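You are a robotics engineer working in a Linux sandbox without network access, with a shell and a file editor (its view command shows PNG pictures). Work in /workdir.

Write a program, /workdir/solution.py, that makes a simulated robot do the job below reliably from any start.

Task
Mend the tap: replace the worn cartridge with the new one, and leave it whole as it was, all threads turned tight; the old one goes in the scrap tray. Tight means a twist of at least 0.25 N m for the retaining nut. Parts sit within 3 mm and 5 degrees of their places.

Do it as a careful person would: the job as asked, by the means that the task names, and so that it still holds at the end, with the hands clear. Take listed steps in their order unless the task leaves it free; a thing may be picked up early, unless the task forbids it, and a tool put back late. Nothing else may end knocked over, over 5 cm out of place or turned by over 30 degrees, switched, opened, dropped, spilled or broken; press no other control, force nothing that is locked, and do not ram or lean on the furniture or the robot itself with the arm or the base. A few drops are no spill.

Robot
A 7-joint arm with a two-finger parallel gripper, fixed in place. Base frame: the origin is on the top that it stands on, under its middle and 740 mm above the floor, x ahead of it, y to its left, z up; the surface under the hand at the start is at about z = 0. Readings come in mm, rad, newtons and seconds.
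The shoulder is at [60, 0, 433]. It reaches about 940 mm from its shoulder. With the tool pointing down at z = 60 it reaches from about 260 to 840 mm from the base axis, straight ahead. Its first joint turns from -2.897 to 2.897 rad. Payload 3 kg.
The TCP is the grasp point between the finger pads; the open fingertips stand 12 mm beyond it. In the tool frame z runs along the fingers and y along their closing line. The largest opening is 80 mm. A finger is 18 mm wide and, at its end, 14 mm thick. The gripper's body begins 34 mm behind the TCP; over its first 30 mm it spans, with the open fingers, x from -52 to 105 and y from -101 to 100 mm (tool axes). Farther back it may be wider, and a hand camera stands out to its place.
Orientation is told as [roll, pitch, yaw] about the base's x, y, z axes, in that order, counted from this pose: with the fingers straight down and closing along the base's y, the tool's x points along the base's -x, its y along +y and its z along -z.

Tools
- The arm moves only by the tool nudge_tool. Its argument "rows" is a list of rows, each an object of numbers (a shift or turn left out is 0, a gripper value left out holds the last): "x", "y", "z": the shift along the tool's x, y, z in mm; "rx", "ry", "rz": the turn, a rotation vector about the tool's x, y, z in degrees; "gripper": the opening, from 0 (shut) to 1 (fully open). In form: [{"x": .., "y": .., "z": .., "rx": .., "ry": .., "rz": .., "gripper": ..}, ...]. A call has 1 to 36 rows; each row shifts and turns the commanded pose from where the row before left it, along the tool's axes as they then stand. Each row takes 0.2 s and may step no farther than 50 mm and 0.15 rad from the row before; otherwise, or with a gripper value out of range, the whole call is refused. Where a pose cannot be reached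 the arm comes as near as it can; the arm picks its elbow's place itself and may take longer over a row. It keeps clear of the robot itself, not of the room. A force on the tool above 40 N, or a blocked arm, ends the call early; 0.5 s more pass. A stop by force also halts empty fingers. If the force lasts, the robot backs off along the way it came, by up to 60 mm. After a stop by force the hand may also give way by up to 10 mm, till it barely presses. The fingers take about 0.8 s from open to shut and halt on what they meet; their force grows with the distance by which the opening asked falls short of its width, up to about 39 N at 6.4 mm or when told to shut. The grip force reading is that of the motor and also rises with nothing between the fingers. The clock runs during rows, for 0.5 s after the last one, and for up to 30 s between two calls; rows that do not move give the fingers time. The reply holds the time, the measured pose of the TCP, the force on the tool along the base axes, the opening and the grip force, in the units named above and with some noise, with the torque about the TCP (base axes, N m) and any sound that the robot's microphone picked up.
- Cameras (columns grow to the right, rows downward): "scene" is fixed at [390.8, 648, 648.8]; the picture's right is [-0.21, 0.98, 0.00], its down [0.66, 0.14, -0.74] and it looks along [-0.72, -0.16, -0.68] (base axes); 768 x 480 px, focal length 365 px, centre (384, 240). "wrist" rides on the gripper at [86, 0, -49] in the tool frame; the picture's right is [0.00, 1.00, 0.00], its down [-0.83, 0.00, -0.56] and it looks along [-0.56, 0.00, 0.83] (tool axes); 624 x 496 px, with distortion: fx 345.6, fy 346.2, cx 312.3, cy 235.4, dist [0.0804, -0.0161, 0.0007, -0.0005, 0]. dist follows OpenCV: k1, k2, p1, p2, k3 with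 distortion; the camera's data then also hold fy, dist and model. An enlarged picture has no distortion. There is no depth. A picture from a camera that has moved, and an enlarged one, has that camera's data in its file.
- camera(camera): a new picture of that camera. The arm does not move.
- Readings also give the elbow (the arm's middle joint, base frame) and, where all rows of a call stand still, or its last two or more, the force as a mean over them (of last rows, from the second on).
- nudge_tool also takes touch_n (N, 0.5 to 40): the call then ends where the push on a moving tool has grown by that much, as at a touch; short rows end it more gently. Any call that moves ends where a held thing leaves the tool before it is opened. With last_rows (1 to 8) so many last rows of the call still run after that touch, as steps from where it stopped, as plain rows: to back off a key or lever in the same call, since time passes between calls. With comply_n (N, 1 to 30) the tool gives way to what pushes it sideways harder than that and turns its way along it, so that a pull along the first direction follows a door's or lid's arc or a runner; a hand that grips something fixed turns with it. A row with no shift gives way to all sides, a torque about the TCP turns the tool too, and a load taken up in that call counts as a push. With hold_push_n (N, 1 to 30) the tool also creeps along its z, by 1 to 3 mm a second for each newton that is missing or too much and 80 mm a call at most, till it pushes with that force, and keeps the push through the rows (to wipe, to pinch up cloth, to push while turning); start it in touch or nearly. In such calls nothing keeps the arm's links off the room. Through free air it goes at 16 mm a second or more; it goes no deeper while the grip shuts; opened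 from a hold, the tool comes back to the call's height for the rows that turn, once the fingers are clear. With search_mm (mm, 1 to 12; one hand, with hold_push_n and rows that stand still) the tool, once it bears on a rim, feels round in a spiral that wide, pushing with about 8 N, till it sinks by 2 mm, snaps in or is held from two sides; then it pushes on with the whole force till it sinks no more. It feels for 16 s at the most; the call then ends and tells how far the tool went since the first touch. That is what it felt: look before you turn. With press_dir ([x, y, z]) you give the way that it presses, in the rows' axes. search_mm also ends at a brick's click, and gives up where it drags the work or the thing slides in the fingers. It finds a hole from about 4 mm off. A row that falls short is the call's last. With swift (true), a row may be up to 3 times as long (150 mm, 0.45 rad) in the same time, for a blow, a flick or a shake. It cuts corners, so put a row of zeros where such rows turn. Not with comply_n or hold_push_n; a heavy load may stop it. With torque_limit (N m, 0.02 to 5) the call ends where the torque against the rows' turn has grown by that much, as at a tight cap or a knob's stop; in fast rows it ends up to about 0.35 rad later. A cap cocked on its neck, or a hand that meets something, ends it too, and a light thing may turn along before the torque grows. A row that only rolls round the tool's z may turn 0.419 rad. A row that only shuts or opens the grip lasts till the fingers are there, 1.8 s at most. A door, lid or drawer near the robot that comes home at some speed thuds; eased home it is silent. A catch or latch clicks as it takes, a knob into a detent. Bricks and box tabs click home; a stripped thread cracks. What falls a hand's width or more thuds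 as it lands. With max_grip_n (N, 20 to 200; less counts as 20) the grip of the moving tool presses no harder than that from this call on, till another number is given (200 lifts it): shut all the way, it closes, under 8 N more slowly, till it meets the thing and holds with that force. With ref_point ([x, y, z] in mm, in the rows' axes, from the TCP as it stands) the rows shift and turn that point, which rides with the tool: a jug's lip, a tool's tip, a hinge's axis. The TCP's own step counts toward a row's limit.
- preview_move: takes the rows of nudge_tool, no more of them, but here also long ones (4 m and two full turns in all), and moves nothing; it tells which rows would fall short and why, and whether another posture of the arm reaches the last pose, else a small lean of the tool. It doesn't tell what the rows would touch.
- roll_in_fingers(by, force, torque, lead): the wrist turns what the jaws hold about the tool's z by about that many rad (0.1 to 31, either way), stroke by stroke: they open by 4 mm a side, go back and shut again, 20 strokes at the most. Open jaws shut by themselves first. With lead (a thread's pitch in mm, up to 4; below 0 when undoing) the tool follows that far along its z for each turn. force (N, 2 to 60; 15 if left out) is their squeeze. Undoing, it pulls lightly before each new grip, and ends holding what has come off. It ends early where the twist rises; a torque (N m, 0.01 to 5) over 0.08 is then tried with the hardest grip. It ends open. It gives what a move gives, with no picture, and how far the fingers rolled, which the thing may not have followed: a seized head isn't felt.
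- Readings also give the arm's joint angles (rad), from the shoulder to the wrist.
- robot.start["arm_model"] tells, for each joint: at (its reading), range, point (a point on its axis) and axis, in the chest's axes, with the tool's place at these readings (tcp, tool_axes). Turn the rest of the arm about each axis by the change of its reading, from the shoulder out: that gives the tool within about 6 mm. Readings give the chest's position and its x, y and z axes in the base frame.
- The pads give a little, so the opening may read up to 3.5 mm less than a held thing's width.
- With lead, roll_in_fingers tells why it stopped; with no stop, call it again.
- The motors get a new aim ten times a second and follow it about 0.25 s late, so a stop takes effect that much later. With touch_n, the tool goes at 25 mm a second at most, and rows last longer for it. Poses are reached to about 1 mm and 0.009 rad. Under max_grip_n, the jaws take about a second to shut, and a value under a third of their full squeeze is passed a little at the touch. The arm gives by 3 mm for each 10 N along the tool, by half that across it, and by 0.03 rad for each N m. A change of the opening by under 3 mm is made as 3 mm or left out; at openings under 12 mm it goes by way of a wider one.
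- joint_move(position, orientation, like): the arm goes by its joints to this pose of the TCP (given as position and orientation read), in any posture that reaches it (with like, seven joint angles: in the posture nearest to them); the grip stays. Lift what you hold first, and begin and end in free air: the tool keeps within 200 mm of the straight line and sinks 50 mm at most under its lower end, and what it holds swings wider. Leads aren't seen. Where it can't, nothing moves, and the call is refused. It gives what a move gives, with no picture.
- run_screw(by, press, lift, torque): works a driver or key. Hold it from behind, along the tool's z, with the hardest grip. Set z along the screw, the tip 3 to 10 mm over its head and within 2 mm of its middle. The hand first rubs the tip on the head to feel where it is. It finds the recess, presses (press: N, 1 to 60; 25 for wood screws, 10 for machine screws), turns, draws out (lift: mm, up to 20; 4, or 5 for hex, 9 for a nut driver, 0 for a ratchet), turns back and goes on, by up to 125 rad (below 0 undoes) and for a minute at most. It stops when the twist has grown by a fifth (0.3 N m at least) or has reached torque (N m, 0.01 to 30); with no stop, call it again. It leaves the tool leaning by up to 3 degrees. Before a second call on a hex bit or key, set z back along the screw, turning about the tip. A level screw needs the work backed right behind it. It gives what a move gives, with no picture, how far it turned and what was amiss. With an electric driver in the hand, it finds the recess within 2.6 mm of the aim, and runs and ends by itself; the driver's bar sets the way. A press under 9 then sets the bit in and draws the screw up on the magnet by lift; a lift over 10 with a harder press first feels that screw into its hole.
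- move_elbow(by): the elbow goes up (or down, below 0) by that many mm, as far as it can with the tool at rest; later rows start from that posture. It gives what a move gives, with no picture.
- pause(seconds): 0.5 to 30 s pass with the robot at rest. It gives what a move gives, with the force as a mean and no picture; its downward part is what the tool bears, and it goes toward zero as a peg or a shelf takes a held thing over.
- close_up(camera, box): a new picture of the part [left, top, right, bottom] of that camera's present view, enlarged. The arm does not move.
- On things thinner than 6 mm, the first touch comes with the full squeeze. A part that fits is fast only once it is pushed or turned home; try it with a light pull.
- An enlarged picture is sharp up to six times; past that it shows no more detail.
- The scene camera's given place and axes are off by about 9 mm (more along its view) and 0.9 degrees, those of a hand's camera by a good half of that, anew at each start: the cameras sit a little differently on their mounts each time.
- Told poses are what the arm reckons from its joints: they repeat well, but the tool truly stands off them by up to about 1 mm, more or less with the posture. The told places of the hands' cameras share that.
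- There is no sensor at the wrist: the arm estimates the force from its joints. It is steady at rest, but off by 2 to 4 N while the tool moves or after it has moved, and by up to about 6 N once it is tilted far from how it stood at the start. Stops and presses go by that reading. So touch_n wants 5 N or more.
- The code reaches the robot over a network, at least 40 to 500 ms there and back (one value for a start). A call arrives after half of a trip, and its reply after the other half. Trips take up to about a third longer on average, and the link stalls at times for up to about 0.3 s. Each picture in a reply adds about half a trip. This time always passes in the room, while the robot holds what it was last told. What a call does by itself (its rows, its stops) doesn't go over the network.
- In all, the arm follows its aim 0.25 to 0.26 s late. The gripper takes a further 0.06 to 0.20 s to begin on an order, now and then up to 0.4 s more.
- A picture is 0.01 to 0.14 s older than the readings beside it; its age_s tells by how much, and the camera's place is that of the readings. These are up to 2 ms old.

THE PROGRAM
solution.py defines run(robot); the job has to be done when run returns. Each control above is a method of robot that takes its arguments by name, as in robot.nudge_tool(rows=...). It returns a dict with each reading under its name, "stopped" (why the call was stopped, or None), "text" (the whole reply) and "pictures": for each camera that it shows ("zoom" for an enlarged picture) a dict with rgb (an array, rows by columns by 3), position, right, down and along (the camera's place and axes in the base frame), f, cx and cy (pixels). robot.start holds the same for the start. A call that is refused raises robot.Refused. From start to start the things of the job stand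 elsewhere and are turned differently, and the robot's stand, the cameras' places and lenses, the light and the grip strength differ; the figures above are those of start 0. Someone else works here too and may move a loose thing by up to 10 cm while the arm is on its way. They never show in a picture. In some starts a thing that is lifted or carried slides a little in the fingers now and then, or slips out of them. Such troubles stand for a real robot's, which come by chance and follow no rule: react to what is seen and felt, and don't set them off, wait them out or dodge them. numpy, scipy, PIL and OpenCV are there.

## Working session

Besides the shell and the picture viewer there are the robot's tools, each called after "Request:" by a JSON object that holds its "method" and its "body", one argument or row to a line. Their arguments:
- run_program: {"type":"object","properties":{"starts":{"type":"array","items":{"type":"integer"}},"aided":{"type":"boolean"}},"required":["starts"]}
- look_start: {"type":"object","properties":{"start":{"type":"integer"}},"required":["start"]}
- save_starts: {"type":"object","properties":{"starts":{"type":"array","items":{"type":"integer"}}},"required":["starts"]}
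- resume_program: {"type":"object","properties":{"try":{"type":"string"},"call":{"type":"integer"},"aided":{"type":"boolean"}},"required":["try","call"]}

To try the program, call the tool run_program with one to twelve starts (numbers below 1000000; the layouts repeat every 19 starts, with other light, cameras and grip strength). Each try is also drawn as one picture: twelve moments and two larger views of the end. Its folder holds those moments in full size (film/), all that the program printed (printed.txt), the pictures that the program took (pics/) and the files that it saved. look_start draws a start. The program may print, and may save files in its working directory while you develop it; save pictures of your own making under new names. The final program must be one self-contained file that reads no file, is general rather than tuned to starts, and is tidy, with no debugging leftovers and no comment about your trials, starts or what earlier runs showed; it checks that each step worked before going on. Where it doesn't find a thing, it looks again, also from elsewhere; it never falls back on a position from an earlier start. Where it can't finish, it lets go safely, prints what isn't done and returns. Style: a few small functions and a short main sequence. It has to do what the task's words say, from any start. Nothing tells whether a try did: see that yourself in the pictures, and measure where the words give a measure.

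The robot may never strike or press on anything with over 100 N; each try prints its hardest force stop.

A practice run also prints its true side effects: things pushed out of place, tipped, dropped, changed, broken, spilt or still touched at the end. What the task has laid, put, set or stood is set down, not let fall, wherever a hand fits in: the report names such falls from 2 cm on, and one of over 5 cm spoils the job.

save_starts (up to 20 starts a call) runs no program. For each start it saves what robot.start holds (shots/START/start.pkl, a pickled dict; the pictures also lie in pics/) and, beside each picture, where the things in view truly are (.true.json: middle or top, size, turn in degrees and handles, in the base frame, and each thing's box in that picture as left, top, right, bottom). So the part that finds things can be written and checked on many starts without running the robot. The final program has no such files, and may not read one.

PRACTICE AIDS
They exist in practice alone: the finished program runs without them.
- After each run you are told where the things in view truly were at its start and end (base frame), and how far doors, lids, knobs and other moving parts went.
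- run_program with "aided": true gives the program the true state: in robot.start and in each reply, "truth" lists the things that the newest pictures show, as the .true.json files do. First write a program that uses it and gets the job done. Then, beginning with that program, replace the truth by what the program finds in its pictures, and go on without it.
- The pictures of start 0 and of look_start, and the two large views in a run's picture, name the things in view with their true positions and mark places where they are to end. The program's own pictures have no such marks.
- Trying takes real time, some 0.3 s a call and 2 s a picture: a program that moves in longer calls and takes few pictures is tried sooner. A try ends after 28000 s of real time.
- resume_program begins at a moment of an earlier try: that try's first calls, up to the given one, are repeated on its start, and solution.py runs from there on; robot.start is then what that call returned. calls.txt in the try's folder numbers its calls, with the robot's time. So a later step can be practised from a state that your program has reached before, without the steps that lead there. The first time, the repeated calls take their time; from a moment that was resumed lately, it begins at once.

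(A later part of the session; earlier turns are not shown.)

```bash
cd /workdir; cat src/d_bench.py; cat src/debug.py
```

```text
# ---------------------------------------------------------------- finding the things on the table

CELL = 5
FLOOR_PLAN = level_grid([100, 0, 0], 900, CELL)
WITHIN_REACH = abs(reach_of(FLOOR_PLAN) - 550) < 330
DOT_HEIGHT = LEVER.seat + LEVER.dots[0][2]
TRAY_FLOOR, BLOCK_TOP, TRAY_SIZE = 4, 30, (113, 153)
MOUNT_VIEWS = ((45, 0, 0, 290), (45, 70, 0, 250), (-45, 0, 60, 300), (-45, 0, 0, 230), (0, 0, 0, 205),
               (90, 50, 0, 225), (135, 0, -60, 300), (135, 0, 0, 230), (170, 0, 0, 205))  # turn, ahead, left, z
TAP_POINTS = np.vstack([
    lattice(np.linspace(-55, 55, 15), np.linspace(-68, 68, 19), [BLOCK_TOP]), lattice((-12, 0, 12), (-90, -79, 79, 90), [7]),
    lathe(np.array([(26, z) for z in range(40, 105, 8)] + [(21, 117)]))[:, ::4].reshape(-1, 3),
    lattice(range(28, 117, 8), (-12, 0, 12), (39, 51, 63)) @ [[1, 0, .25], [0, 1, 0], [0, 0, 1]]])
TRAY_POINTS = np.vstack([lattice(np.linspace(-75, 75, 21), (-55, -51, 51, 55), [28]),
                         lattice((-75, -71, 71, 75), np.linspace(-55, 55, 15), [28])])


def seen_from_above(view, image, z):
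    """An image of a view laid on the floor plan at a height; NaN where the view does not reach."""
    return view.sample(image, FLOOR_PLAN + [0, 0, z], outside=np.nan)


def look_round(hand, direction):
    """Views to all four sides from high over the table."""
    for turn in (-90, 0, 90, 180):
        hand.travel(posed(round_shoulder(430, direction, 375), direction + turn))
        yield hand.look()


def is_blue(red, yellow):
    """Whether tints, counted from the table's, are those of the new cartridge."""
    return (red < -.3) & (yellow < -.4)


def wood_blocks(view):
    """Places that are browner than the table around them, as the tap's block is."""
    red, yellow = cv2.split(seen_from_above(view, view.tints(), 30))
    seen = np.float32(np.isfinite(red) & (red < .55))
    brown = np.nan_to_num(np.clip(np.minimum(red + .08, yellow), .1, .45)) * seen

    def mean(*radii):
        weights = disc(*np.divide(radii, CELL))
        share = cv2.filter2D(seen, -1, weights)
        return np.where(share > .3, cv2.filter2D(brown, -1, weights) / np.maximum(share, .3), np.nan)

    score = np.nan_to_num(mean(60) - mean(130, 90)) * WITHIN_REACH
    return [FLOOR_PLAN[tuple(cell)] for cell in peaks(score, 25, .04)[:3]]


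def search_tap(hand):
    """Look round until a wooden block with the lever's dots over it shows; gives their middle."""
    for direction in direction_of(hand.pose) * np.array([1, .6, .2]) + [0, 15, -15]:
        for view in look_round(hand, np.clip(direction, -120, 110)):
            for place in wood_blocks(view):
                top = place + [0, 0, DOT_HEIGHT]
                dots = find_dots(hand.look(top, 105), top, 100)
                if dots is not None and find_dots(hand.look(dots[0], 40), dots[0], 15) is not None:
                    return dots.mean(0)
    raise Trouble("the tap was not found")


def calibrate(hand, top):
    """Look at the dots from all round to fit the camera's mount; gives the tap's axis and its spout's way."""
    sightings, direction = [], direction_of(top)
    for number, (turn, ahead, left, z) in enumerate(MOUNT_VIEWS):
        pose = posed(carry(frame(posed([*top[:2], 0], direction + turn)), [ahead, left, z]), direction + turn)
        hand.swing(pose)
        view = hand.look(top, 40)
        dots = find_dots(view, top, 28)
        if dots is not None:
            sightings.append((view, view.project(dots)))
            top, spout = dots.mean(0), bearing(dots[1] - dots[0]) - 90
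        if len(sightings) < .6 * number:
            raise Trouble("the lever could not be measured")

    def misses(guess):
        dots = carry(frame(posed([*guess[6:8], LEVER.seat], guess[8])), np.array(LEVER.dots))
        return np.ravel([(view.remount(guess[:6]).project(dots) - seen) / view.scale(top) for view, seen in sightings])

    best = least_squares(misses, np.r_[np.zeros(6), top[:2], spout], loss="soft_l1", f_scale=.3)
    if np.median(abs(best.fun)) > .5:
        raise Trouble("the views of the lever do not agree")
    hand.mount = best.x[:6]
    return posed([*best.x[6:8], 0], best.x[8])


def distance_from(place):
    return length(FLOOR_PLAN[..., :2] - place[:2])


class Bench:
    """What is known of the table: the poses of the tap and the tray, and where it is bare.

    places has the frame of each part where it was last known, lost the parts that have to be
    looked for, and tried the poses that the hand has gone to in the present step.
    """

    def __init__(self, hand):
        self.hand, self.tap = hand, calibrate(hand, search_tap(hand))
        self.surveys, self.bare = {}, np.zeros(FLOOR_PLAN.shape[:2], bool)
        self.places, self.lost, self.tried = {part: self.home(part) for part in PARTS}, {NEW}, []
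        for direction in direction_of(self.tap) + np.array([0, 20, -20]):
            views = self.survey(direction)
            trays, cartridges = self.trays(views), self.cartridges(views)
            if trays and cartridges:
                self.tray, self.places[NEW] = trays[0], frame(posed([*cartridges[0], 0]))
                return
        raise Trouble("the scrap tray or the new cartridge was not found")

    def home(self, part):
        return frame(raised(self.tap, part.seat))

    def survey(self, direction):
        """Look round once more and note where the table is bare; gives all views so far."""
        self.surveys[direction] = list(look_round(self.hand, direction))
        views, around = sum(self.surveys.values(), []), abs(distance_from(self.tap) - 150) < 40
        self.tint = np.nanmedian([seen_from_above(view, view.tints(), 0)[around] for view in views], axis=(0, 1))
        for view in views:
            bare = np.float32(length(view.tints() - self.tint) < .08)
            self.bare |= ndimage.binary_opening(seen_from_above(view, bare, 0) > .9, iterations=2)
        return views

    def patches(self, views, coloured, z, size):
        """Where views show a colour with bare table about it, the strongest first; and the maps of that colour."""
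        maps = [np.nan_to_num(seen_from_above(view, np.float32(coloured(*cv2.split(view.tints() - self.tint))), z))
                for view in views]
        near_table = ndimage.distance_transform_edt(~self.bare) * CELL < 40 + size
        score = np.max([ndimage.gaussian_filter(shown, size / CELL) for shown in maps], 0) * near_table * WITHIN_REACH
        return [FLOOR_PLAN[tuple(cell)][:2] for cell in peaks(score, 15, .3)], maps

    def cartridges(self, views):
        return self.patches(views, is_blue, 22, 12)[0]

    def trays(self, views):
        """Poses of the red patches that show whole, well under the camera and in the tray's size."""
        places, maps = self.patches(views, lambda red, yellow: red > .5, 22, 35)
        found = []
        for place, (view, red) in product(places, zip(views, maps)):
            shown = ndimage.binary_opening(red > .5, iterations=2) & (distance_from(place) < 120)
            middle, sides, yaw = cv2.minAreaRect(np.float32(FLOOR_PLAN[shown][:, :2]))
            misfit = length(np.sort(sides) - TRAY_SIZE)
            if misfit < 22 and shown.sum() * CELL ** 2 > .75 * np.prod(TRAY_SIZE) and length(middle - view.eye[:2]) < view.eye[2]:
                found.append((misfit, posed([*middle, 0], yaw + 90 * (sides[1] > sides[0]))))
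        return [pose for _, pose in sorted(found, key=itemgetter(0))]

    def glance(self):
        """Take a picture and note where it shows the tray and the new cartridge; tells if it shows the tray."""
        view = self.hand.look()
        trays = [tray for tray in self.trays([view]) if length(tray[:2] - self.tray[:2]) < 200]
        if trays:
            self.tray = trays[0]
        if NEW in self.lost:
            last = self.places[NEW][:2, 3]
            found = [place for place in self.cartridges([view]) if length(place - view.eye[:2]) < 300]
            if found and min(length(found - last)) > 30:
                self.places[NEW] = frame(posed([*min(found, key=lambda place: length(place - last)), 0]))
        return bool(trays)

    def changed_places(self, part):
        """Places on the table that look other than they first did, but for those of the other loose parts."""
        maps = [seen_from_above(view, view.changes(earlier), 20) for direction, views in self.surveys.items()
                for earlier, view in zip(views, look_round(self.hand, direction))]
        change = ndimage.gaussian_filter(np.nansum(maps, 0) / (np.isfinite(maps).sum(0) + .3), 8 / CELL) * WITHIN_REACH
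        change *= ndimage.distance_transform_edt(~self.bare) * CELL < 85
        for other, matrix in self.places.items():
            change *= (other is part) | (distance_from(matrix[:3, 3]) > 45)
        merit = np.where(change > .35, change - distance_from(self.places[part][:3, 3]) / 800, -np.inf)
        while np.isfinite(merit.max()):
            place = FLOOR_PLAN.reshape(-1, 3)[merit.argmax()]
            merit[distance_from(place) < 45] = -np.inf
            yield place

    def obstacles(self, but):
        """Points on all that stands on the table, but for one part. What is large and not bare may be tall."""
        ahead = (FLOOR_PLAN[..., :2] - self.tap[:2]) @ heading(self.tap[3]) > 120
        tall = ndimage.binary_opening(~self.bare, disc(85 / CELL) > 0, border_value=1)
        tall = ndimage.binary_dilation(tall, iterations=25 // CELL, mask=~self.bare) & ~ahead
        heights = ndimage.distance_transform_edt(tall) * CELL * 2.5
        heights[(abs(FLOOR_PLAN[..., :2] - [-27, 47]) < 180).all(-1)] = 110     # the robot's stand
        slopes = (FLOOR_PLAN + heights[..., None] * [0, 0, 1])[::2, ::2].reshape(-1, 3)
        fixed = [slopes[abs(slopes[:, 2] - 135) < 135], carry(frame(self.tap), TAP_POINTS), carry(frame(self.tray), TRAY_POINTS)]
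        return np.vstack(fixed + [carry(matrix, part.skin[::3]) for part, matrix in self.places.items() if part is not but])

    def doubt(self, poses):
        """How often the hand has been near each of some poses in vain."""
        return sum((length(poses[:, :3] - tried[:3]) < 20) & (abs(wrap(poses - tried))[:, 3:] < [25, 12, 12]).all(1)
                   for tried in self.tried)

    def free_spots(self, part):
        """Places on the bare table near the tap, the best to carry a part to first."""
        border, far = ndimage.distance_transform_edt(self.bare) * CELL, distance_from(self.tap)
        usable = (border > part.radius + 12) & (far < 400) & (distance_from(self.tray) > 90)
        usable &= (FLOOR_PLAN[..., :2] % 15 == FLOOR_PLAN[0, 0, :2] % 15).all(-1)
        merit = .25 * np.minimum(border, 70) - .1 * far + .2 * np.minimum(distance_from(self.places[NEW][:3, 3]), 130)
        merit += .12 * np.minimum(reach_of(FLOOR_PLAN), 440)
        way = (np.linspace(self.tap[:3], FLOOR_PLAN[usable], 12) - FLOOR_PLAN[0, 0])[..., :2] / CELL
        return FLOOR_PLAN[usable][np.argsort(-merit[usable] - 15 * self.bare[tuple(way.astype(int).T)].mean(1))]


# ================================================================ development wrapper (not in the final file)
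import pickle, time, traceback, builtins, inspect, os
np.set_printoptions(precision=2, suppress=True, linewidth=200)
_log = open("log.txt", "w")
_state = dict(n=0, t=0, depth=0, truth={})
def _L(*a):
    builtins.print("%6.1f" % _state["t"], " " * _state["depth"], *a, file=_log, flush=True)
    if a and isinstance(a[0], str) and a[0].startswith(("Trying", "Stopped", "INJECT")): builtins.print(int(_state["t"]), *a)
print = _L
def _short(v):
    if isinstance(v, Part): return v.name
    if isinstance(v, View): return "pic%d" % v.picture.get("n", -1)
    if isinstance(v, np.ndarray): return ("M" + str(pose_of(v, 0)) if v.shape == (4, 4) else str(v)) if v.size <= 16 else "arr"
    if isinstance(v, (tuple, list)): return "(" + ", ".join(_short(x) for x in v[:6]) + ")"
    if isinstance(v, float): return "%.2f" % v
    return str(v) if isinstance(v, (int, str, bool, type(None), np.bool_)) else "_"
class _Proxy:
    def __init__(s, robot): s.r, s.start, s.Refused = robot, robot.start, robot.Refused
    def __getattr__(s, name):
        def call(**kw):
            r = getattr(s.r, name)(**kw); _state["n"] += 1; _state["t"] = r.get("time_s", _state["t"])
            if "position" in r: _state["last"] = r
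            if name == "close_up":
                P = r["pictures"]["zoom"]; P["n"] = _state["n"]; last = _state.get("last", s.start)
                rec = dict(P, rgb=cv2.imencode(".jpg", P["rgb"], [cv2.IMWRITE_JPEG_QUALITY, 97, cv2.IMWRITE_JPEG_SAMPLING_FACTOR, cv2.IMWRITE_JPEG_SAMPLING_FACTOR_444])[1], tcp=last["position"], ori=last["orientation"], gap=last["finger_gap"], truth=r.get("truth"),
                           mount=_state["hand"].mount, aim=_state["hand"].aim, stack=[f.function for f in inspect.stack()[1:6]], part=_state.get("part"))
                pickle.dump(rec, open("p%d.pkl" % _state["n"], "wb"))
                tr = [t for t in r.get("truth") or [] if "centre" in t and "leaflet" not in t["name"] and _state["truth"].get(t["name"]) != t]
                _state["truth"].update({t["name"]: t for t in tr})
                _L("#%d pic" % _state["n"], *["| %s %s y%d t%d z%s" % (t["name"].split()[-1], t["centre"], t["yaw"], t["tilt"], t["foot_top_z"][0]) for t in tr])
            elif name == "preview_move": _L("#%d preview" % _state["n"], str(r.get("would fall short", "ok"))[:90])
            else:
                o = {k: v for k, v in kw.items() if k != "rows"}
                extra = {k[:25]: str(v)[:90] for k, v in r.items() if k not in ('mean force', 'text', 'time_s', 'position', 'orientation', 'ft_force', 'torque', 'finger_gap', 'gripper_force', 'joint angles', 'elbow', 'chest position', 'chest axes', 'pictures', 'truth', 'stopped', 'arm_model', "joints allow a turn about the tool's z of") and not k.startswith("stop")}
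                j = r["joint angles"]; M = np.eye(4); M[:3, :3] = Rotation.from_euler("xyz", r["orientation"]).as_matrix(); M[:3, 3] = r["position"]
                _L("#%d %s%d" % (_state["n"], name[:6], len(kw.get("rows", []))), o or "", pose_of(M, np.degrees(j[0] + j[2] - j[6])).round(1), "F", r["ft_force"], "Tz", r["torque"][2], "gap", r["finger_gap"], "q3 %.1f e%d" % (j[2], (np.array(r["elbow"]) - SHOULDER)[:2] @ heading(direction_of(np.array(r["position"])) + 90)), (r["stopped"] or "")[:110], extra or "")
            return r
        return call
def _trace(owner, name):
    f = getattr(owner, name) if owner else globals()[name]
    def g(*a, **k):
        for x in a:
            if isinstance(x, Part): _state["part"] = x.name
        quiet = name in ("fit", "find_dots", "recognise", "choose_grip", "choose_spot", "glance", "measure", "settled")
        if name == "fit" and _state.get("rec"): return f(*a, **k)
        if name == "recognise": _state["rec"] = 1
        t0 = time.process_time()
        head = name + "(" + ", ".join(x for x in map(_short, a[:3] if name in ("fit", "recognise") else a) if x != "_") + ")"
        if not quiet: _L(">", head)
        _state["depth"] += 1
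        try: r = f(*a, **k)
        finally:
            _state["depth"] -= 1
            if name == "recognise": _state["rec"] = 0
        if quiet or r is not None: _L("<", head if quiet else name, "=", _short(r), *([_short(_state["hand"].held)] if name == "measure" else [_short(a[0].tray)] if name == "glance" else []), *(["cpu %.0f" % (time.process_time() - t0)] if quiet and time.process_time() - t0 > 2 else []))
        return r
    setattr(owner, name, g) if owner else globals().__setitem__(name, g)
for _n, _f in list(globals().items()):
    if inspect.isfunction(_f) and not _n.startswith("_") and _n != "print" and (_n in ("fit", "find_dots", "recognise", "settled") or (_f.__code__.co_varnames[:1] in (("hand",), ("bench",)) and _n not in ("close_look", "look_round", "park", "refit", "scrap", "suspects", "over_tap", "mounting_yaw", "fits_for_tap", "height_over_seat", "in_tray", "grip_merit", "fit_in_hand"))): _trace(None, _n)
for _n in ("glance",): _trace(Bench, _n)
_init = Hand.__init__
def _init2(s, robot): _state["hand"] = s; _init(s, robot)
Hand.__init__ = _init2
_run = run
def run(robot):
    try: _run(_Proxy(robot)); builtins.print("returned")
    except Exception as e:
        _L(traceback.format_exc()); builtins.print("FAILED", repr(e), _state.get("part"))
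```

```bash
cd /workdir; cat src/e_job.py
```

```text
# ---------------------------------------------------------------- locating parts

FITS, SURE = 1.5, 2.0       # least agreement of a part where it is expected, and where it is searched for


def close_look(hand, part, matrix):
    return hand.look(carry(matrix, [0, 0, part.height / 2]), 55 if part is LEVER else 45)


def watch(hand, place, yaw, z=HIGH):
    """Go to where the camera has a place in the middle of its view; the hand leans toward one that is very near or far."""
    yaw = facing(place, yaw)
    over = place[:2] - 40 * heading(yaw)
    radius, direction = np.clip(reach_of(over), 340, 730), direction_of(over)
    pose = posed(round_shoulder(radius, direction, z), direction, np.degrees(np.arctan2(radius - reach_of(over), z)))
    hand.travel(np.r_[pose[:3], yaw, pose[4:]])


def suspects(bench, part):
    """Places where a lost part may be, the likeliest first. The tap's own place stands for its top."""
    last = bench.places[part][:3, 3] * [1, 1, 0]
    yield last if length(last - bench.tap[:3]) > 45 else bench.tap[:3]
    yield from islice(bench.changed_places(part), 5)
    yield bench.tap[:3]
    yield from carry(frame(bench.tap), lathe(np.array([[62, 0]]))[0, :-1:9])
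    yield from carry(frame(bench.tray), lattice((-35, 35), (-20, 20), [0]))


def examine(bench, part, place):
    """Look at a place from three sides; gives the score and the frame of the part's best fit there."""
    on_tap, views = length(place - bench.tap[:3]) < 1, []
    yaw = direction_of(place) + 45 if on_tap else facing(place, bearing(bench.tap[:3] - place))
    for turn in (-70, 0, 70):
        watch(bench.hand, place, yaw + turn, HIGH + 30 * on_tap)
        bench.glance()
        views.append(bench.hand.look(place + [0, 0, part.seat + 25 if on_tap else 20], 60))
    span = range(-21, 22, 3) if on_tap else range(-39, 40, 3) if part is LEVER else range(-30, 31, 3)
    heights = range(part.seat - 5, 171, 5) if on_tap else (1, 9, BLOCK_TOP + 1)
    score, matrix = recognise(views, part, place, lattice(span, span, heights))
    tints = np.hstack([view.sample(view.tints(), carry(matrix, part.body)[None]) for view in views])[0] - bench.tint
    return score * ((is_blue(*tints.T).mean() > .25) == (part is NEW)), matrix


def settled(part, matrix):
    """A part's frame without the small errors that it cannot have at rest."""
    if part is RING and tilt(matrix) > 90:
        matrix = matrix @ frame(posed([0, 0, part.height], 0, 180))
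    if tilt(matrix) < 4:
        matrix = frame(posed(matrix[:3, 3], bearing(matrix[:2, 0])))
    errors = carry(matrix, part.skin)[:, 2].min() - np.array([0, TRAY_FLOOR, BLOCK_TOP])
    error = errors[abs(errors).argmin()]
    return along(-error) @ matrix if abs(error) < 3 else matrix


def locate(bench, part):
    """Search for a part until one fit is sure, or else take the best of all."""
    fits = [(0, None)]
    for place in suspects(bench, part):
        with suppress(Trouble):
            fits.append(examine(bench, part, place))
        if fits[-1][0] > SURE - .04 * (len(fits) - 2):
            break
    score, matrix = max(fits, key=itemgetter(0))
    if score < FITS:
        raise Trouble(f"the {part.name} was not found")
    if not part.keyed:
        matrix = matrix @ frame(posed([0, 0, 0], bearing((np.linalg.inv(matrix) @ bench.places[part])[:2, 0])))
    bench.places[part] = settled(part, matrix)
    bench.lost.remove(part)


def height_over_seat(bench, part):
    """How far over its seat a part stands; infinite if it does not stand on the tap's axis."""
    matrix = bench.places[part]
    on_axis = length(matrix[:2, 3] - bench.tap[:2]) < 4 and tilt(matrix) < 7
    return matrix[2, 3] - part.seat if on_axis else np.inf


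def check_home(bench, part, tolerance):
    """Look at a part from two sides, to see that it stands within a tolerance of its seat."""
    home, views = bench.home(part), []
    for turn in sorted((-15, 105), key=lambda turn: abs(turn - 45 - wrist_turn(bench.hand.aim))):
        bench.hand.travel(over_tap(bench, HIGH, turn))
        views.append(close_look(bench.hand, part, home))
    score, matrix = fit(views, part, home, home, [1, 1, 4, 3 * part.keyed, 0, 0])
    bench.places[part] = matrix
    if score < FITS - .3 or abs(height_over_seat(bench, part)) > tolerance or abs(wrap(pose_of(matrix) - bench.tap)[3]) > 4.3:
        raise Trouble(f"the {part.name} is not home")


def find_tray(bench):
    for turn in (45, 135, -45, 0, 90, 180):
        watch(bench.hand, bench.tray, direction_of(bench.tray) + turn, 300)
        if bench.glance():
            return
    raise Trouble("the scrap tray was not found")


def in_tray(bench, part):
    middle = carry(np.linalg.inv(frame(bench.tray)) @ bench.places[part], [0, 0, part.height / 2])
    return (abs(middle) < [60, 40, 36]).all()


# ---------------------------------------------------------------- choosing grips and places

LEANS = np.arange(-30, 56)


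def setting(part, held):
    """The best lean of the hand to set a held part down, and its cost: 0 if the part then stands upright."""
    hands = frame(posed([0, 0, 0], 0 * LEANS, LEANS))
    parts = hands @ held
    cost = np.min([abs(tilt(parts) - rest) * part.height / 18 + rest / 1.5 for rest in (0, 90, 180)], 0)
    cost += 100 * abs(parts[:, 2, 0]) * (part is LEVER) + abs(LEANS) / 50
    cost += 500 * (lowest(hands, hand_boxes(part)) < carry(parts, part.skin[::3])[..., 2].min(1) - 1)
    return LEANS[cost.argmin()], cost.min()


def bringing(part, held, spot, yaws):
    """The hand's pose with some yaw (or with each) that brings a held part down on a spot."""
    poses = posed([0, 0, 0], yaws, setting(part, held)[0])
    parts = frame(poses) @ held
    poses[..., :3] = spot - parts[..., :3, 3]
    poses[..., 2] = spot[2] - carry(parts, part.skin)[..., 2].min(-1)
    return poses


def over_tap(bench, z, turn=45):
    return posed([*bench.tap[:2], z], direction_of(bench.tap) + turn)


def mounting_yaw(bench, part, held):
    """The hand's yaw when it puts a held part on the tap, turned as it was."""
    if part is NUT:
        return direction_of(bench.tap) + 135
    yaw = bench.tap[3] - bearing(held[:2, 0])
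    return yaw if part.keyed else facing(bench.tap, yaw)


def fits_for_tap(bench, part, held, spare=0):
    """Whether a part lies so in the hand that it can go on the tap; the camera has to see the lever's handle."""
    turn = abs(wrist_turn(posed(bench.tap[:3], mounting_yaw(bench, part, held)))) + spare
    in_range = turn < 165 and held[0, 0] < -.6 if part is LEVER else turn < 146
    return in_range and tilt(held) < 12 and -2.5 < -held[2, 3] - part.grip < 7


def grip_merit(bench, part, held):
    """What a way of holding a part is worth: one that fits for the tap is best, else one to stand it upright."""
    if not fits_for_tap(bench, part, held, spare=6):
        return -setting(part, held)[1]
    turn = wrist_turn(posed(bench.tap[:3], bench.tap[3] - bearing(held[:2, 0])))
    askew = min(abs(bearing(-held[:2, 0])), 45) if part.keyed else abs(turn) / 8 * (part is not NUT)
    return 80 - 3 * tilt(held) - askew / 3 - setting(part, held)[1]


def choose_grip(bench, part):
    """The best pose of the hand to take a loose part by, in whichever way it lies."""
    matrix, boxes, points = bench.places[part], hand_boxes(part), bench.obstacles(part)
    ground = carry(matrix, part.skin)[:, 2].min()
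    turns, leans, backs = lattice(range(0, 360, 10), (-5, 5, *range(-180, 180, 10)), (0, 4, 8, 12)).T
    grips = frame(posed([0, 0, part.grip - 8], turns, leans)) @ along(backs)
    able = (tilt(matrix @ grips) < 60) & (lowest(matrix @ grips, boxes) > ground)
    poses, helds = pose_of(matrix @ grips[able]), np.linalg.inv(grips[able])
    own, eases = room(part.skin, grips[able], boxes), ease(points[points[:, 2] > ground + 1.5], poses, boxes)
    merit = eases + 8 * own - length(poses[:, 4:]) / 5 - backs[able] ** 2 / 10
    able = (own > 0) & (eases > 0)
    merit = merit[able] + [grip_merit(bench, part, held) for held in helds[able]]
    for _ in range(min(len(merit), 30)):
        bench.tried.append(poses[able][np.argmax(merit - 45 * bench.doubt(poses[able]))])
        if bench.hand.can_reach(bench.tried[-1]):
            return bench.tried[-1]
    raise Trouble(f"the hand cannot get at the {part.name}")


def laden_boxes(part, held):
    (back, right, bottom), (front, left, _) = (bound(carry(held, part.skin), 0) for bound in (np.min, np.max))
    return np.vstack([hand_boxes(part), [back, front, 0, max(left, -right), bottom]])


def choose_spot(bench, part, spots):
    """One of the first of some spots, and a yaw, where the hand can set its part down and take it again with ease."""
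    held, points, yaws = bench.hand.held, bench.obstacles(part), np.arange(0, 360, 15)
    poses, boxes = bringing(part, held, np.zeros(3), yaws), laden_boxes(part, held)
    ends = frame(poses) @ held
    lying = abs(tilt(ends[0]) - 90) < 45
    regrips = posed([0, 0, part.grip], bearing(-ends[:, :2, 2]) if lying else yaws, -30 * (tilt(ends[0]) > 45))
    best, choice = -np.inf, None
    for rank, spot in enumerate(spots):
        shift = np.r_[spot, 0, 0, 0]
        eases = np.minimum(ease(points, poses + shift, boxes), ease(points, regrips + shift, boxes) + 5)
        merit = eases.max() - rank / 10 - 10 * sum(length(spot[:2] - tried[:2]) < 50 for tried in bench.tried)
        if eases.max() > 0 and merit > best and bench.hand.can_reach(poses[eases.argmax()] + shift):
            best, choice = merit, (spot, yaws[eases.argmax()])
        if best > 19 - rank / 10:
            break
    if choice is None:
        raise Trouble(f"there is no room for the {part.name}")
    return choice


# ---------------------------------------------------------------- taking and putting down

def hover(hand, part, matrix, grip):
    """Open the fingers and bring them before a grip, just clear of the part."""
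    pose = backed(grip, carry(np.linalg.inv(frame(grip)) @ matrix, part.skin)[:, 2].max() + 25)
    hand.fingers(2 * part.radius + 16)
    hand.travel(pose)
    hand.reach(within_range(pose))


def grasp(hand, part, matrix, grip):
    """Go in round a part with this frame, and shut the fingers."""
    grip = within_range(grip)
    if hand.line(backed(grip, 3), touch_n=10):
        raise Trouble(f"the hand met something by the {part.name}")
    hand.line(grip, touch_n=10)
    hand.shut(part)
    hand.held = np.linalg.inv(hand.frame) @ matrix
    hand.held[1, 3] = 0
    hand.high = 180 + part.grip if tilt(hand.frame) + tilt(matrix) < 10 else HIGH


def fit_in_hand(view, hand, part, held):
    """How well a held part fits as far as the picture reaches, and its frame in the hand. It may have slid or rolled."""
    pivot = hand.frame @ frame(posed([0, 0, 0], 0, np.degrees(np.arctan2(held[0, 2], held[2, 2]))))
    still, slid = [1, .3, 1, part.keyed, .3, 1], [4, .5, 7, 4 * part.keyed, .5, 5]
    fits = [fit([view], part, hand.frame @ held, pivot, spread) for spread in (still, slid)]
    if part.keyed:
        fits += [fit([view], part, best_roll([view], part, matrix, .25, range(-24, 25))[1], pivot, still) for _, matrix in fits]
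    best = max(fits, key=itemgetter(0))
    score, matrix = best if best[0] > fits[0][0] + .12 else fits[0]
    shown = np.mean(agreement(view, part, matrix[None], .2) != 0)
    return score / max(shown, .4), np.linalg.inv(hand.frame) @ matrix


def measure(hand, part):
    """See how the held part lies in the fingers now; tells whether the picture shows it.

    One picture tells the distance poorly, so a small shift along the camera's view is not believed.
    """
    view = close_look(hand, part, hand.frame @ hand.held)
    for swing in (0, 15, -15, 30, -30):
        score, held = fit_in_hand(view, hand, part, frame(posed([0, 0, 0], 0, swing)) @ hand.held)
        if score > FITS + .2 + abs(swing) / 50:
            shift = (held @ np.linalg.inv(hand.held))[0, 3]
            held[:3, 3] -= shift * (abs(shift) < 2) * CAMERA_PLACE / CAMERA_PLACE[0]
            hand.held = held
            return True
    return False


def draw_back(hand, **options):
    """Go back along the fingers, then up; tells whether something held the hand back."""
    stopped = hand.aim[2] < hand.high - 3 and hand.line(backed(hand.aim, min(60, hand.high - hand.aim[2])), 15, **options)
    if not stopped:
        hand.clear()
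    return stopped


def let_go(hand):
    hand.release()
    draw_back(hand)


def pick_up(bench, part):
    """Lift a loose part, if it still is where it was last seen."""
    hand, matrix, grip = bench.hand, bench.places[part], choose_grip(bench, part)
    hover(hand, part, matrix, grip)
    score, seen = fit([close_look(hand, part, matrix)], part, matrix, frame(posed(matrix[:3, 3])), [3, 3, 0, 4 * part.keyed, 0, 0])
    if score < FITS + .2:
        bench.tried.pop()
        raise Trouble(f"the {part.name} has been moved")
    grasp(hand, part, seen, pose_of(seen @ np.linalg.inv(matrix) @ frame(grip)))
    if draw_back(hand):
        raise Trouble(f"the {part.name} is caught")


def set_down(bench, part, spots, tolerance=3):
    """Set the held part down on one of some spots, if it meets the ground there within a tolerance."""
    hand = bench.hand
    hand.clear()
    measure(hand, part)
    spot, yaw = choose_spot(bench, part, spots)
    hand.travel(bringing(part, hand.held, spot, yaw))
    bench.glance()
    measure(hand, part)
    goal = within_range(bringing(part, hand.held, spot, yaw))
    bench.tried.append(goal)
    if ease(bench.obstacles(part), goal[None], laden_boxes(part, hand.held))[0] < -4:
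        raise Trouble(f"something has come in the way of the {part.name}")
    hand.reach(raised(goal, 80))
    touched = hand.line(raised(goal, 9), touch_n=8) or hand.line(raised(goal, -6 - tolerance), 1.2, touch_n=5)
    if not touched or hand.pose[2] - goal[2] > tolerance + tilt(hand.frame) / 10:
        raise Trouble(f"the {part.name} did not meet the ground where it should")
    bench.places[part] = settled(part, hand.frame @ hand.held)
    if tilt(bench.places[part]) > 0 or tolerance > 3:
        bench.lost.add(part)
    let_go(hand)


def park(bench, part, tolerance=3):
    set_down(bench, part, bench.free_spots(part), tolerance)


# ---------------------------------------------------------------- working on the tap

def bite(bench, height, turn):
    """Take a new grip on the nut, which stands so high over its seat."""
    hand, pose = bench.hand, over_tap(bench, NUT.seat + NUT.grip + height, turn)
    hand.release(12)
    hand.roll(pose[3] - hand.aim[3])
    hand.line(pose)
    hand.shut(NUT)


def unscrew(bench, height):
    """Turn the nut off by half turns, until a light pull lifts it."""
    hand = bench.hand
    for _ in range(15):
        if hand.roll(180):
            raise Trouble("the nut does not turn")
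        height = min(height + .75, NUT.proud)
        if height > NUT.proud - .7:
            top = hand.aim.copy()
            if not hand.rise(8, 1, touch_n=8):
                return
            hand.line(top)
        bite(bench, height, -45)
    raise Trouble("the nut does not come off")


def screw_on(bench):
    """Turn the nut down by half turns, until it twice running stands against a twist of 0.4 N m."""
    hand, turned, stood = bench.hand, 0, False
    for _ in range(16):
        bite(bench, max(NUT.proud - turned / 240, 0) + .5, 135)
        before = hand.pose[3]
        stopped = hand.roll(-180, 22 if turned < 1100 else 4, torque_limit=.4)
        turned += before - hand.pose[3]
        if stood and stopped and before - hand.pose[3] < 30:
            return
        stood = stopped
    raise Trouble("the nut does not get tight")


def take_off(bench, part):
    hand, matrix = bench.hand, bench.places[part]
    grip = over_tap(bench, matrix[2, 3] + part.grip, -45 if part is NUT else 45)
    if part is LEVER:
        grip[3] = facing(grip, bearing(-matrix[:2, 0]))
    hover(hand, part, matrix, grip)
    grasp(hand, part, matrix, grip)
    if part is NUT:
        unscrew(bench, height_over_seat(bench, part))
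    elif hand.rise(14, 2.5):
        raise Trouble(f"the {part.name} does not come off")
    hand.clear()


def insert(bench, part):
    """Lower the held part into its fit on the tap; where it meets a rim, try a little turned or to the side."""
    hand, rest = bench.hand, part.seat + part.proud

    def pose_at(x, y, z, turn=0):
        yaw = mounting_yaw(bench, part, hand.held) + turn * part.keyed
        return within_range(bringing(part, hand.held, bench.tap[:3] + [x, y, z], yaw))

    def check_grip():
        if not (measure(hand, part) and fits_for_tap(bench, part, hand.held)):
            raise Trouble(f"the {part.name} does not lie right in the fingers")

    check_grip()
    hand.travel(pose_at(0, 0, 180))
    check_grip()
    hand.reach(pose_at(0, 0, 175))
    for attempt in range(13):
        (x, y), turn = attempt ** .5 / 2 * heading(137.5 * attempt), (0, -2, 2)[attempt % 3]
        hand.line(pose_at(x, y, part.entry + 12, turn), touch_n=8)
        check_grip()
        hand.line(pose_at(x, y, part.entry + 7, turn), 2.5, touch_n=8)
        hand.line(pose_at(x, y, part.entry + 3, turn), 2, touch_n=8)
        hand.line(pose_at(x, y, rest - 5, turn), 1.3, touch_n=7)
        short = (hand.frame @ hand.held)[2, 3] - rest
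        if short < 2.5:
            return
        hand.rise(part.entry + 12 - rest - short, 5)
    raise Trouble(f"the {part.name} does not go in")


def press_home(hand, part):
    """Press the dome or the lever down with the fingertips; tells whether it clicked."""
    hand.rise(part.seat + part.height + 26 - hand.aim[2])
    hand.fingers(30 if part is DOME else 0)
    hand.rise(-8)
    if not hand.rise(-20, 1, touch_n=27):
        raise Trouble(f"the fingertips missed the {part.name}")
    return "snap" in hand.heard


# ---------------------------------------------------------------- the job

def scrap(bench, part):
    """Stand the held part in the scrap tray."""
    find_tray(bench)
    set_down(bench, part, carry(frame(bench.tray), lattice((0, -25, 25), (0, -10, 10), [TRAY_FLOOR])))
    find_tray(bench)
    if not in_tray(bench, part):
        raise Trouble("the scrap tray has been moved")


def refit(bench, part):
    """Put the held part back on the tap, make it fast and see that it is home."""
    bench.hand.heard = ""
    insert(bench, part)
    if part is NUT:
        screw_on(bench)
    bench.places[part] = bench.home(part)
    bench.hand.release()
    silent = part in (DOME, LEVER) and not press_home(bench.hand, part)
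    check_home(bench, part, .7 if silent else 2)


def recover(bench, part):
    """Empty the hand after a trouble: a part that it still holds is set down, unless it is fast on the tap."""
    hand = bench.hand
    for tolerance in (3, 3, 10, 60, 60):
        if hand.load:
            hand.load = None
            hand.fingers(0)
            hand.load = hand.gap if hand.gap > 4 else None
            bench.places[part] = frame(posed([*hand.pose[:2], 0]))
        with suppress(Trouble):
            if hand.load and not draw_back(hand, touch_n=14):
                return park(bench, part, tolerance)
            break
    bench.lost.add(part)
    let_go(hand)


def do(bench, step, part):
    """Take a part from wherever it is and do a step with it, starting afresh after a trouble."""
    bench.tried.clear()
    for _ in range(16):
        if part in bench.lost:
            locate(bench, part)
        try:
            (take_off if height_over_seat(bench, part) < 10 else pick_up)(bench, part)
            return step(bench, part)
        except Trouble as error:
            trouble = error
            print(f"Trying again, as {trouble}.")
            recover(bench, part)
    if not (step is scrap and in_tray(bench, part)):
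        raise trouble


def run(robot):
    steps = [(park, LEVER), (park, DOME), (park, RING), (park, NUT), (scrap, WORN),
             (refit, NEW), (refit, NUT), (refit, RING), (refit, DOME), (refit, LEVER)]
    try:
        bench = Bench(Hand(robot))
        while steps:
            do(bench, *steps[0])
            del steps[0]
        bench.hand.rise(80)
    except Trouble as trouble:
        print(f"Stopped, as {trouble}. Not done:", ", ".join(f"{step.__name__} the {part.name}" for step, part in steps))
```

```bash
cd /workdir; cat src/b_vision.py
```

```text
# ---------------------------------------------------------------- pictures

class View:
    """A picture of the hand's camera, with the error of its mount (shift, turn) taken out."""

    def __init__(self, picture, mount):
        self.picture, self.rgb, self.f = picture, picture["rgb"].astype(np.float32), picture["f"]
        self.centre, self.known_edges = np.array([picture["cx"], picture["cy"]]), {}
        self.remount(mount)

    def remount(self, mount):
        told = np.array([self.picture[axis] for axis in ("right", "down", "along")], float)
        self.eye = np.array(self.picture["position"]) + mount[:3] @ told
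        self.axes = Rotation.from_rotvec(mount[3:], degrees=True).as_matrix() @ told
        return self

    def project(self, points):
        seen = (points - self.eye) @ self.axes.T
        return self.centre + self.f * seen[..., :2] / np.maximum(seen[..., 2:], 1)

    def scale(self, point):
        """Pixels to the mm at a point."""
        return self.f / ((point - self.eye) @ self.axes[2])

    def sample(self, image, points, outside=0):
        pixels = self.project(points).astype(np.float32)
        return cv2.remap(image, pixels, None, cv2.INTER_LINEAR, borderValue=(outside,) * 4)

    def edges(self, blur):
        """The products xx, xy and yy of the picture's slopes, summed over its colours."""
        blur = 1.2 ** round(np.log(max(blur, 1)) / np.log(1.2))
        if blur not in self.known_edges:
            smooth = cv2.GaussianBlur(np.log(self.rgb + 20), (0, 0), blur)
            x, y = (cv2.Sobel(smooth, -1, *order) * (blur / 8) for order in ((1, 0), (0, 1)))
            self.known_edges[blur] = np.dstack([(a * b).sum(2) for a, b in ((x, x), (x, y), (y, y))])
        return self.known_edges[blur]

    def tints(self):
        """Red over green and green over blue, as logarithms: shade hardly changes them."""
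        return -np.diff(np.log(cv2.GaussianBlur(self.rgb, (0, 0), 1) + 4), axis=2)

    def changes(self, earlier):
        """1 where the picture differs from an earlier one that was taken from the same place."""
        pixels = np.dstack(np.meshgrid(*map(range, self.rgb.shape[1::-1])))
        points = self.eye + np.pad(pixels - self.centre, ((0, 0), (0, 0), (0, 1)), constant_values=self.f) @ self.axes
        before, now = np.log(earlier.sample(earlier.rgb, points) + 20), np.log(cv2.blur(self.rgb, (2, 2)) + 20)
        return np.float32(np.maximum(now - cv2.dilate(before, None), cv2.erode(before, None) - now).max(2) > .2)


def level_grid(centre, half, step):
    span = np.arange(-half, half + step / 2, step)
    return np.stack(np.broadcast_arrays(centre[0] + span[:, None], centre[1] + span, centre[2]), -1)


def disc(outer, inner=-1):
    """A filter that takes the mean between two radii, given in cells."""
    distance = np.hypot(*np.mgrid[-int(outer):int(outer) + 1, -int(outer):int(outer) + 1])
    inside = (distance <= outer) & (distance > inner)
    return (inside / inside.sum()).astype(np.float32)


def peaks(score, apart, least):
    """Cells of the local maxima above least, the best first."""
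    cells = np.argwhere((score == ndimage.maximum_filter(score, apart)) & (score > least))
    return cells[np.argsort(-score[tuple(cells.T)])]


def dot_middle(colour, cell, step):
    """The middle of a dot to a fraction of a cell, from a circle fitted to its edge."""
    rays, radii = heading(np.arange(0, 360, 10)), np.arange(1.2, 3.3, .05)
    for _ in range(3):
        spokes = ndimage.map_coordinates(colour, (cell + rays[:, None] * radii[:, None] / step).T, order=1)
        fall = np.clip(-np.diff(spokes, axis=0), 0, None) ** 3 + 1e-9
        edge = (radii[1:] + radii[:-1]) / 2 @ fall / fall.sum(0)
        circle = least_squares(lambda c: rays @ c[:2] + c[2] - edge, [0, 0, 2.2], loss="soft_l1", f_scale=.05)
        cell = cell + circle.x[:2] / step
    return cell


def find_dots(view, centre, half):
    """The lever's red and blue dot on the level of centre, or None."""
    step = .2 if half < 40 else .4
    grid = level_grid(centre, half, step)
    red, green, blue = cv2.split(cv2.GaussianBlur(view.sample(view.rgb, grid), (0, 0), 1))
    colours, found = (red - (green + blue) / 2, blue - (red + green) / 2), []
    for colour in colours:
        around = cv2.dilate(colour, np.uint8(disc(3.9 / step, 3.4 / step) > 0))
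        score = cv2.filter2D(colour, -1, disc(1.8 / step)) - around
        found.append([(score[tuple(cell)], cell) for cell in peaks(score, int(3 / step), 10)[:20]])
    pairs = [(min(a, b), p, q) for (a, p), (b, q) in product(*found) if abs(np.hypot(*(p - q)) * step - 8) < 1.5]
    if not pairs:
        return None
    cells = max(pairs, key=lambda pair: pair[0])[1:]
    return np.array([grid[0, 0] + np.r_[dot_middle(colour, cell, step) * step, 0]
                     for colour, cell in zip(colours, cells)])


# ---------------------------------------------------------------- fitting a part's edges to a picture

def strokes(part, eye):
    """Short lines (from, to) along the edges and contours of a part that the eye can see, in the part's frame."""
    mesh = part.mesh[:-1, :-1]
    facing = (part.normals * (eye - mesh)).sum(-1) > 0
    lines = [part.lines]
    for axis, ends in enumerate((part.mesh[:-1, 1:], part.mesh[1:, :-1])):
        contour = (facing != np.roll(facing, 1, axis)) & (np.hypot(mesh[..., 0], mesh[..., 1]) > 5)
        lines.append([mesh[contour], ends[contour]])
    lines = np.concatenate(lines, 1)
    rays = eye - lines.mean(0)
    steps = np.r_[np.arange(1, 10), np.arange(10, 70, 2)][:, None, None] / np.linalg.norm(rays, axis=1, keepdims=True)
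    return lines[:, ~part.inside(lines.mean(0) + steps * rays).any(0)]


def slopes(edges, pixels, ends):
    """The squared slope of a picture at some pixels, across and along the strokes with these ends."""
    xx, xy, yy = cv2.split(cv2.remap(edges, np.float32(pixels), None, cv2.INTER_LINEAR))
    x, y = heading(bearing(ends[1] - ends[0])).T
    lengthwise = np.maximum(xx * x * x + 2 * xy * x * y + yy * y * y, 0)
    return np.maximum(xx + yy - lengthwise, 0) + 1e-4, lengthwise + 1e-4


def agreement(view, part, frames, blur, every=1):
    """How well each of a part's strokes lies on an edge, for each of some frames that are turned alike."""
    middle = frames[len(frames) // 2]
    lines = strokes(part, carry(np.linalg.inv(middle), view.eye))[:, ::every]
    edges = view.edges(blur * view.scale(middle[:3, 3]))
    across, lengthwise = slopes(edges, view.project(carry(frames, lines.mean(0))), view.project(carry(middle, lines)))
    return np.log(across / lengthwise)


def fit(views, part, guess, pivot, spread):
    """How well a part fits at best, and its frame then. A guess is moved by about spread in the pivot's axes."""
    def placed(offsets):
        return pivot @ frame(offsets * np.array(spread)) @ np.linalg.inv(pivot) @ guess

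    def score(offsets, blur):
        return np.mean([agreement(view, part, placed(offsets), blur).mean(1) for view in views], 0)

    offset, cloud, chance = np.zeros(6), np.eye(6) / 4, np.random.default_rng(0)
    for blur, count in zip(np.repeat([.9, .5, .3], 3), [2000] + [300] * 8):
        offsets = np.insert(chance.multivariate_normal(offset, cloud, count), count // 2, offset, 0)
        best = offsets[np.argsort(.05 * (offsets ** 2).sum(1) - score(offsets, blur))[:25]]
        offset, cloud = best.mean(0), 2 * np.cov(best.T)
    for reach in (.6, .45, .3, .3):
        gauges = [nearest_edges(view, part, placed(offset), reach) for view in views]
        offset = least_squares(lambda o: np.concatenate([o] + [gauge(placed(o)) / .15 for gauge in gauges]),
                               offset, loss="soft_l1").x
    return score(offset[None], .2)[0], placed(offset)


def nearest_edges(view, part, matrix, reach):
    """Find the edge beside each stroke; gives a function that tells for a frame how far (mm) they lie off them."""
    lines, scale = strokes(part, carry(np.linalg.inv(matrix), view.eye)), view.scale(matrix[:3, 3])
    ends, steps = view.project(carry(matrix, lines)), np.linspace(-1, 1, 21)[:, None] * max(2.5, reach * scale)
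    normal = heading(bearing(ends[1] - ends[0]) + 90)
    across, lengthwise = slopes(view.edges(1.2), ends.mean(0) + steps[..., None] * normal, ends)
    peak = (across / across.max(0)) ** 6
    found = ends.mean(0) + normal * ((steps * peak).sum(0) / peak.sum(0))[:, None]
    weight = np.clip(np.log(across.max(0) / lengthwise.max(0)) / 3, 0, 1) * (across.argmax(0) % 20 > 0) / scale
    return lambda moved: ((view.project(carry(moved, lines.mean(0))) - found) * normal).sum(1) * weight


def scan(views, part, matrix, shifts, blur=1.5):
    """The best of some shifts of a frame: its rough score, and the shifted frame."""
    frames = np.tile(matrix, (len(shifts), 1, 1))
    frames[:, :3, 3] += shifts
    scores = sum(each.mean(1) * each.shape[1] ** .2 for each in
                 (agreement(view, part, frames, blur, 1 + int(1.5 * blur)) for view in views))
    return scores.max(), frames[scores.argmax()]


def best_roll(views, part, matrix, blur, yaws=range(0, 360, 5)):
    """The best turn of a keyed part about its own axis: its rough score, and the turned frame."""
    shifts = lattice((-blur, 0, blur), (-blur, 0, blur), [0])
    return max((scan(views, part, matrix @ frame(posed([0, 0, 0], yaw)), shifts, blur) for yaw in yaws), key=itemgetter(0))


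def recognise(views, part, place, shifts):
    """Try a part in every attitude, resting at some shifts from a place; gives its best fit."""
    def refined(matrix):
        return fit(views, part, matrix, matrix @ along(part.height / 2), [3, 3, 3, 6 * part.keyed, 9, 9])

    body, rough, guesses = replace(part, boxes=(), dots=()), [], []
    for matrix in frame(posed([0, 0, 0], 137.5 * np.arange(251), np.degrees(np.arccos(np.linspace(1, -1, 251))))):
        matrix[:3, 3] = place - np.r_[matrix[:2, 2] * part.height / 2, (part.body @ matrix[2, :3]).min()]
        rough.append(scan(views, body, matrix, shifts))
    for _, matrix in sorted(rough, key=itemgetter(0), reverse=True):
        if len(guesses) < 12 and all((abs(matrix - other)[:3, 2:] > [.3, 8]).any() for other in guesses):
            guesses.append(matrix)
    if not part.keyed:
        return max(map(refined, guesses[:6]), key=itemgetter(0))
    rough = sorted((best_roll(views, part, matrix, 1.5) for matrix in guesses), key=itemgetter(0))
    _, matrix = max((refined(matrix) for _, matrix in rough[-6:]), key=itemgetter(0))
    return refined(best_roll(views, part, matrix, .4)[1])
```

Request:
{"method": "run_program", "body": {
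  "starts": [100,101,102,103]
}}

```text
start 100: the program ran to its end; ended at 601 s after 396 calls; force stops 1, the hardest at 40 N; side effects: none; picture: runs/034_start100/film.png
truly, at the start (base frame, mm): new cartridge middle [663.0, -261.0, 37.0], turned -60.0 degrees; cover dome middle [410.0, -214.0, 126.0], turned 0.0 degrees; mixer lever middle [410.0, -244.0, 167.0], turned 0.0 degrees; scrap tray top [604.0, -131.0, 4.0], turned -18.0 degrees
truly, at the end (base frame, mm): cover dome middle [410.0, -214.0, 126.0], turned 0.0 degrees; mixer lever middle [410.0, -244.0, 167.0], turned 0.0 degrees; worn cartridge middle [607.0, -132.0, 41.0], turned 47.0 degrees; scrap tray top [604.0, -131.0, 4.0], turned -18.0 degrees; scrap tray middle [604.0, -131.0, 14.0], turned -18.0 degrees; tap leaflet middle [540.0, 125.0, 133.0], turned -4.0 degrees

start 101: the program ran to its end; ended at 559 s after 242 calls; force stops 1, the hardest at 40 N; side effects: tap lever on the floor; picture: runs/034_start101/film.png
truly, at the start (base frame, mm): new cartridge middle [347.0, 372.0, 37.0], turned 140.0 degrees; cover dome middle [335.0, 174.0, 126.0], turned 45.0 degrees; mixer lever middle [356.0, 153.0, 167.0], turned 45.0 degrees; scrap tray top [469.0, 302.0, 4.0], turned -158.0 degrees; scrap tray middle [469.0, 302.0, 14.0], turned -158.0 degrees
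truly, at the end (base frame, mm): new cartridge middle [347.0, 372.0, 37.0], turned 140.0 degrees; limiter ring middle [335.0, 174.0, 140.0], turned 45.0 degrees; cover dome middle [335.0, 174.0, 126.0], turned 45.0 degrees; worn cartridge middle [336.0, 173.0, 129.0], turned 45.0 degrees; scrap tray top [469.0, 302.0, 4.0], turned -158.0 degrees; scrap tray middle [469.0, 302.0, 14.0], turned -158.0 degrees; tap leaflet middle [136.0, 484.0, 133.0], turned 60.0 degrees
Trying again, as a part slipped out of the fingers.
Stopped, as the lever was not found. Not done: park the lever, park the dome, park the limiter ring, park the retaining nut, scrap the worn cartridge, refit the new cartridge, refit the retaining nut, refit the limiter ring, refit the dome, refit the lever

start 102: the program ran to its end; ended at 719 s after 413 calls; force stops 0; side effects: none; picture: runs/034_start102/film.png
truly, at the start (base frame, mm): new cartridge middle [288.0, 201.0, 37.0], turned -16.0 degrees; cover dome middle [370.0, 139.0, 126.0], turned 45.0 degrees; mixer lever middle [392.0, 117.0, 167.0], turned 45.0 degrees; scrap tray top [450.0, 287.0, 4.0], turned -35.0 degrees
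truly, at the end (base frame, mm): cover dome middle [370.0, 139.0, 126.0], turned 45.0 degrees; mixer lever middle [392.0, 117.0, 167.0], turned 45.0 degrees; worn cartridge middle [450.0, 286.0, 41.0], turned 21.0 degrees; scrap tray top [450.0, 287.0, 4.0], turned -35.0 degrees; scrap tray middle [450.0, 287.0, 14.0], turned -35.0 degrees; tap leaflet middle [339.0, 488.0, 133.0], turned 46.0 degrees

start 103: the program ran to its end; ended at 856 s after 438 calls; force stops 1, the hardest at 40 N; side effects: none; picture: runs/034_start103/film.png
truly, at the start (base frame, mm): new cartridge middle [535.0, -346.0, 37.0], turned -114.0 degrees; cover dome middle [410.0, -264.0, 126.0], turned 0.0 degrees; mixer lever middle [410.0, -294.0, 167.0], turned 0.0 degrees; scrap tray top [534.0, -151.0, 4.0], turned 121.0 degrees; tap leaflet middle [481.0, 86.0, 133.0], turned -2.0 degrees; scrap tray middle [534.0, -151.0, 14.0], turned 121.0 degrees
truly, at the end (base frame, mm): cover dome middle [410.0, -264.0, 126.0], turned 0.0 degrees; mixer lever middle [411.0, -294.0, 167.0], turned 3.0 degrees; worn cartridge middle [534.0, -153.0, 41.0], turned 7.0 degrees; scrap tray top [534.0, -151.0, 4.0], turned 121.0 degrees; scrap tray middle [534.0, -151.0, 14.0], turned 121.0 degrees; tap leaflet middle [481.0, 86.0, 133.0], turned -2.0 degrees
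Trying again, as a part slipped out of the fingers.
```

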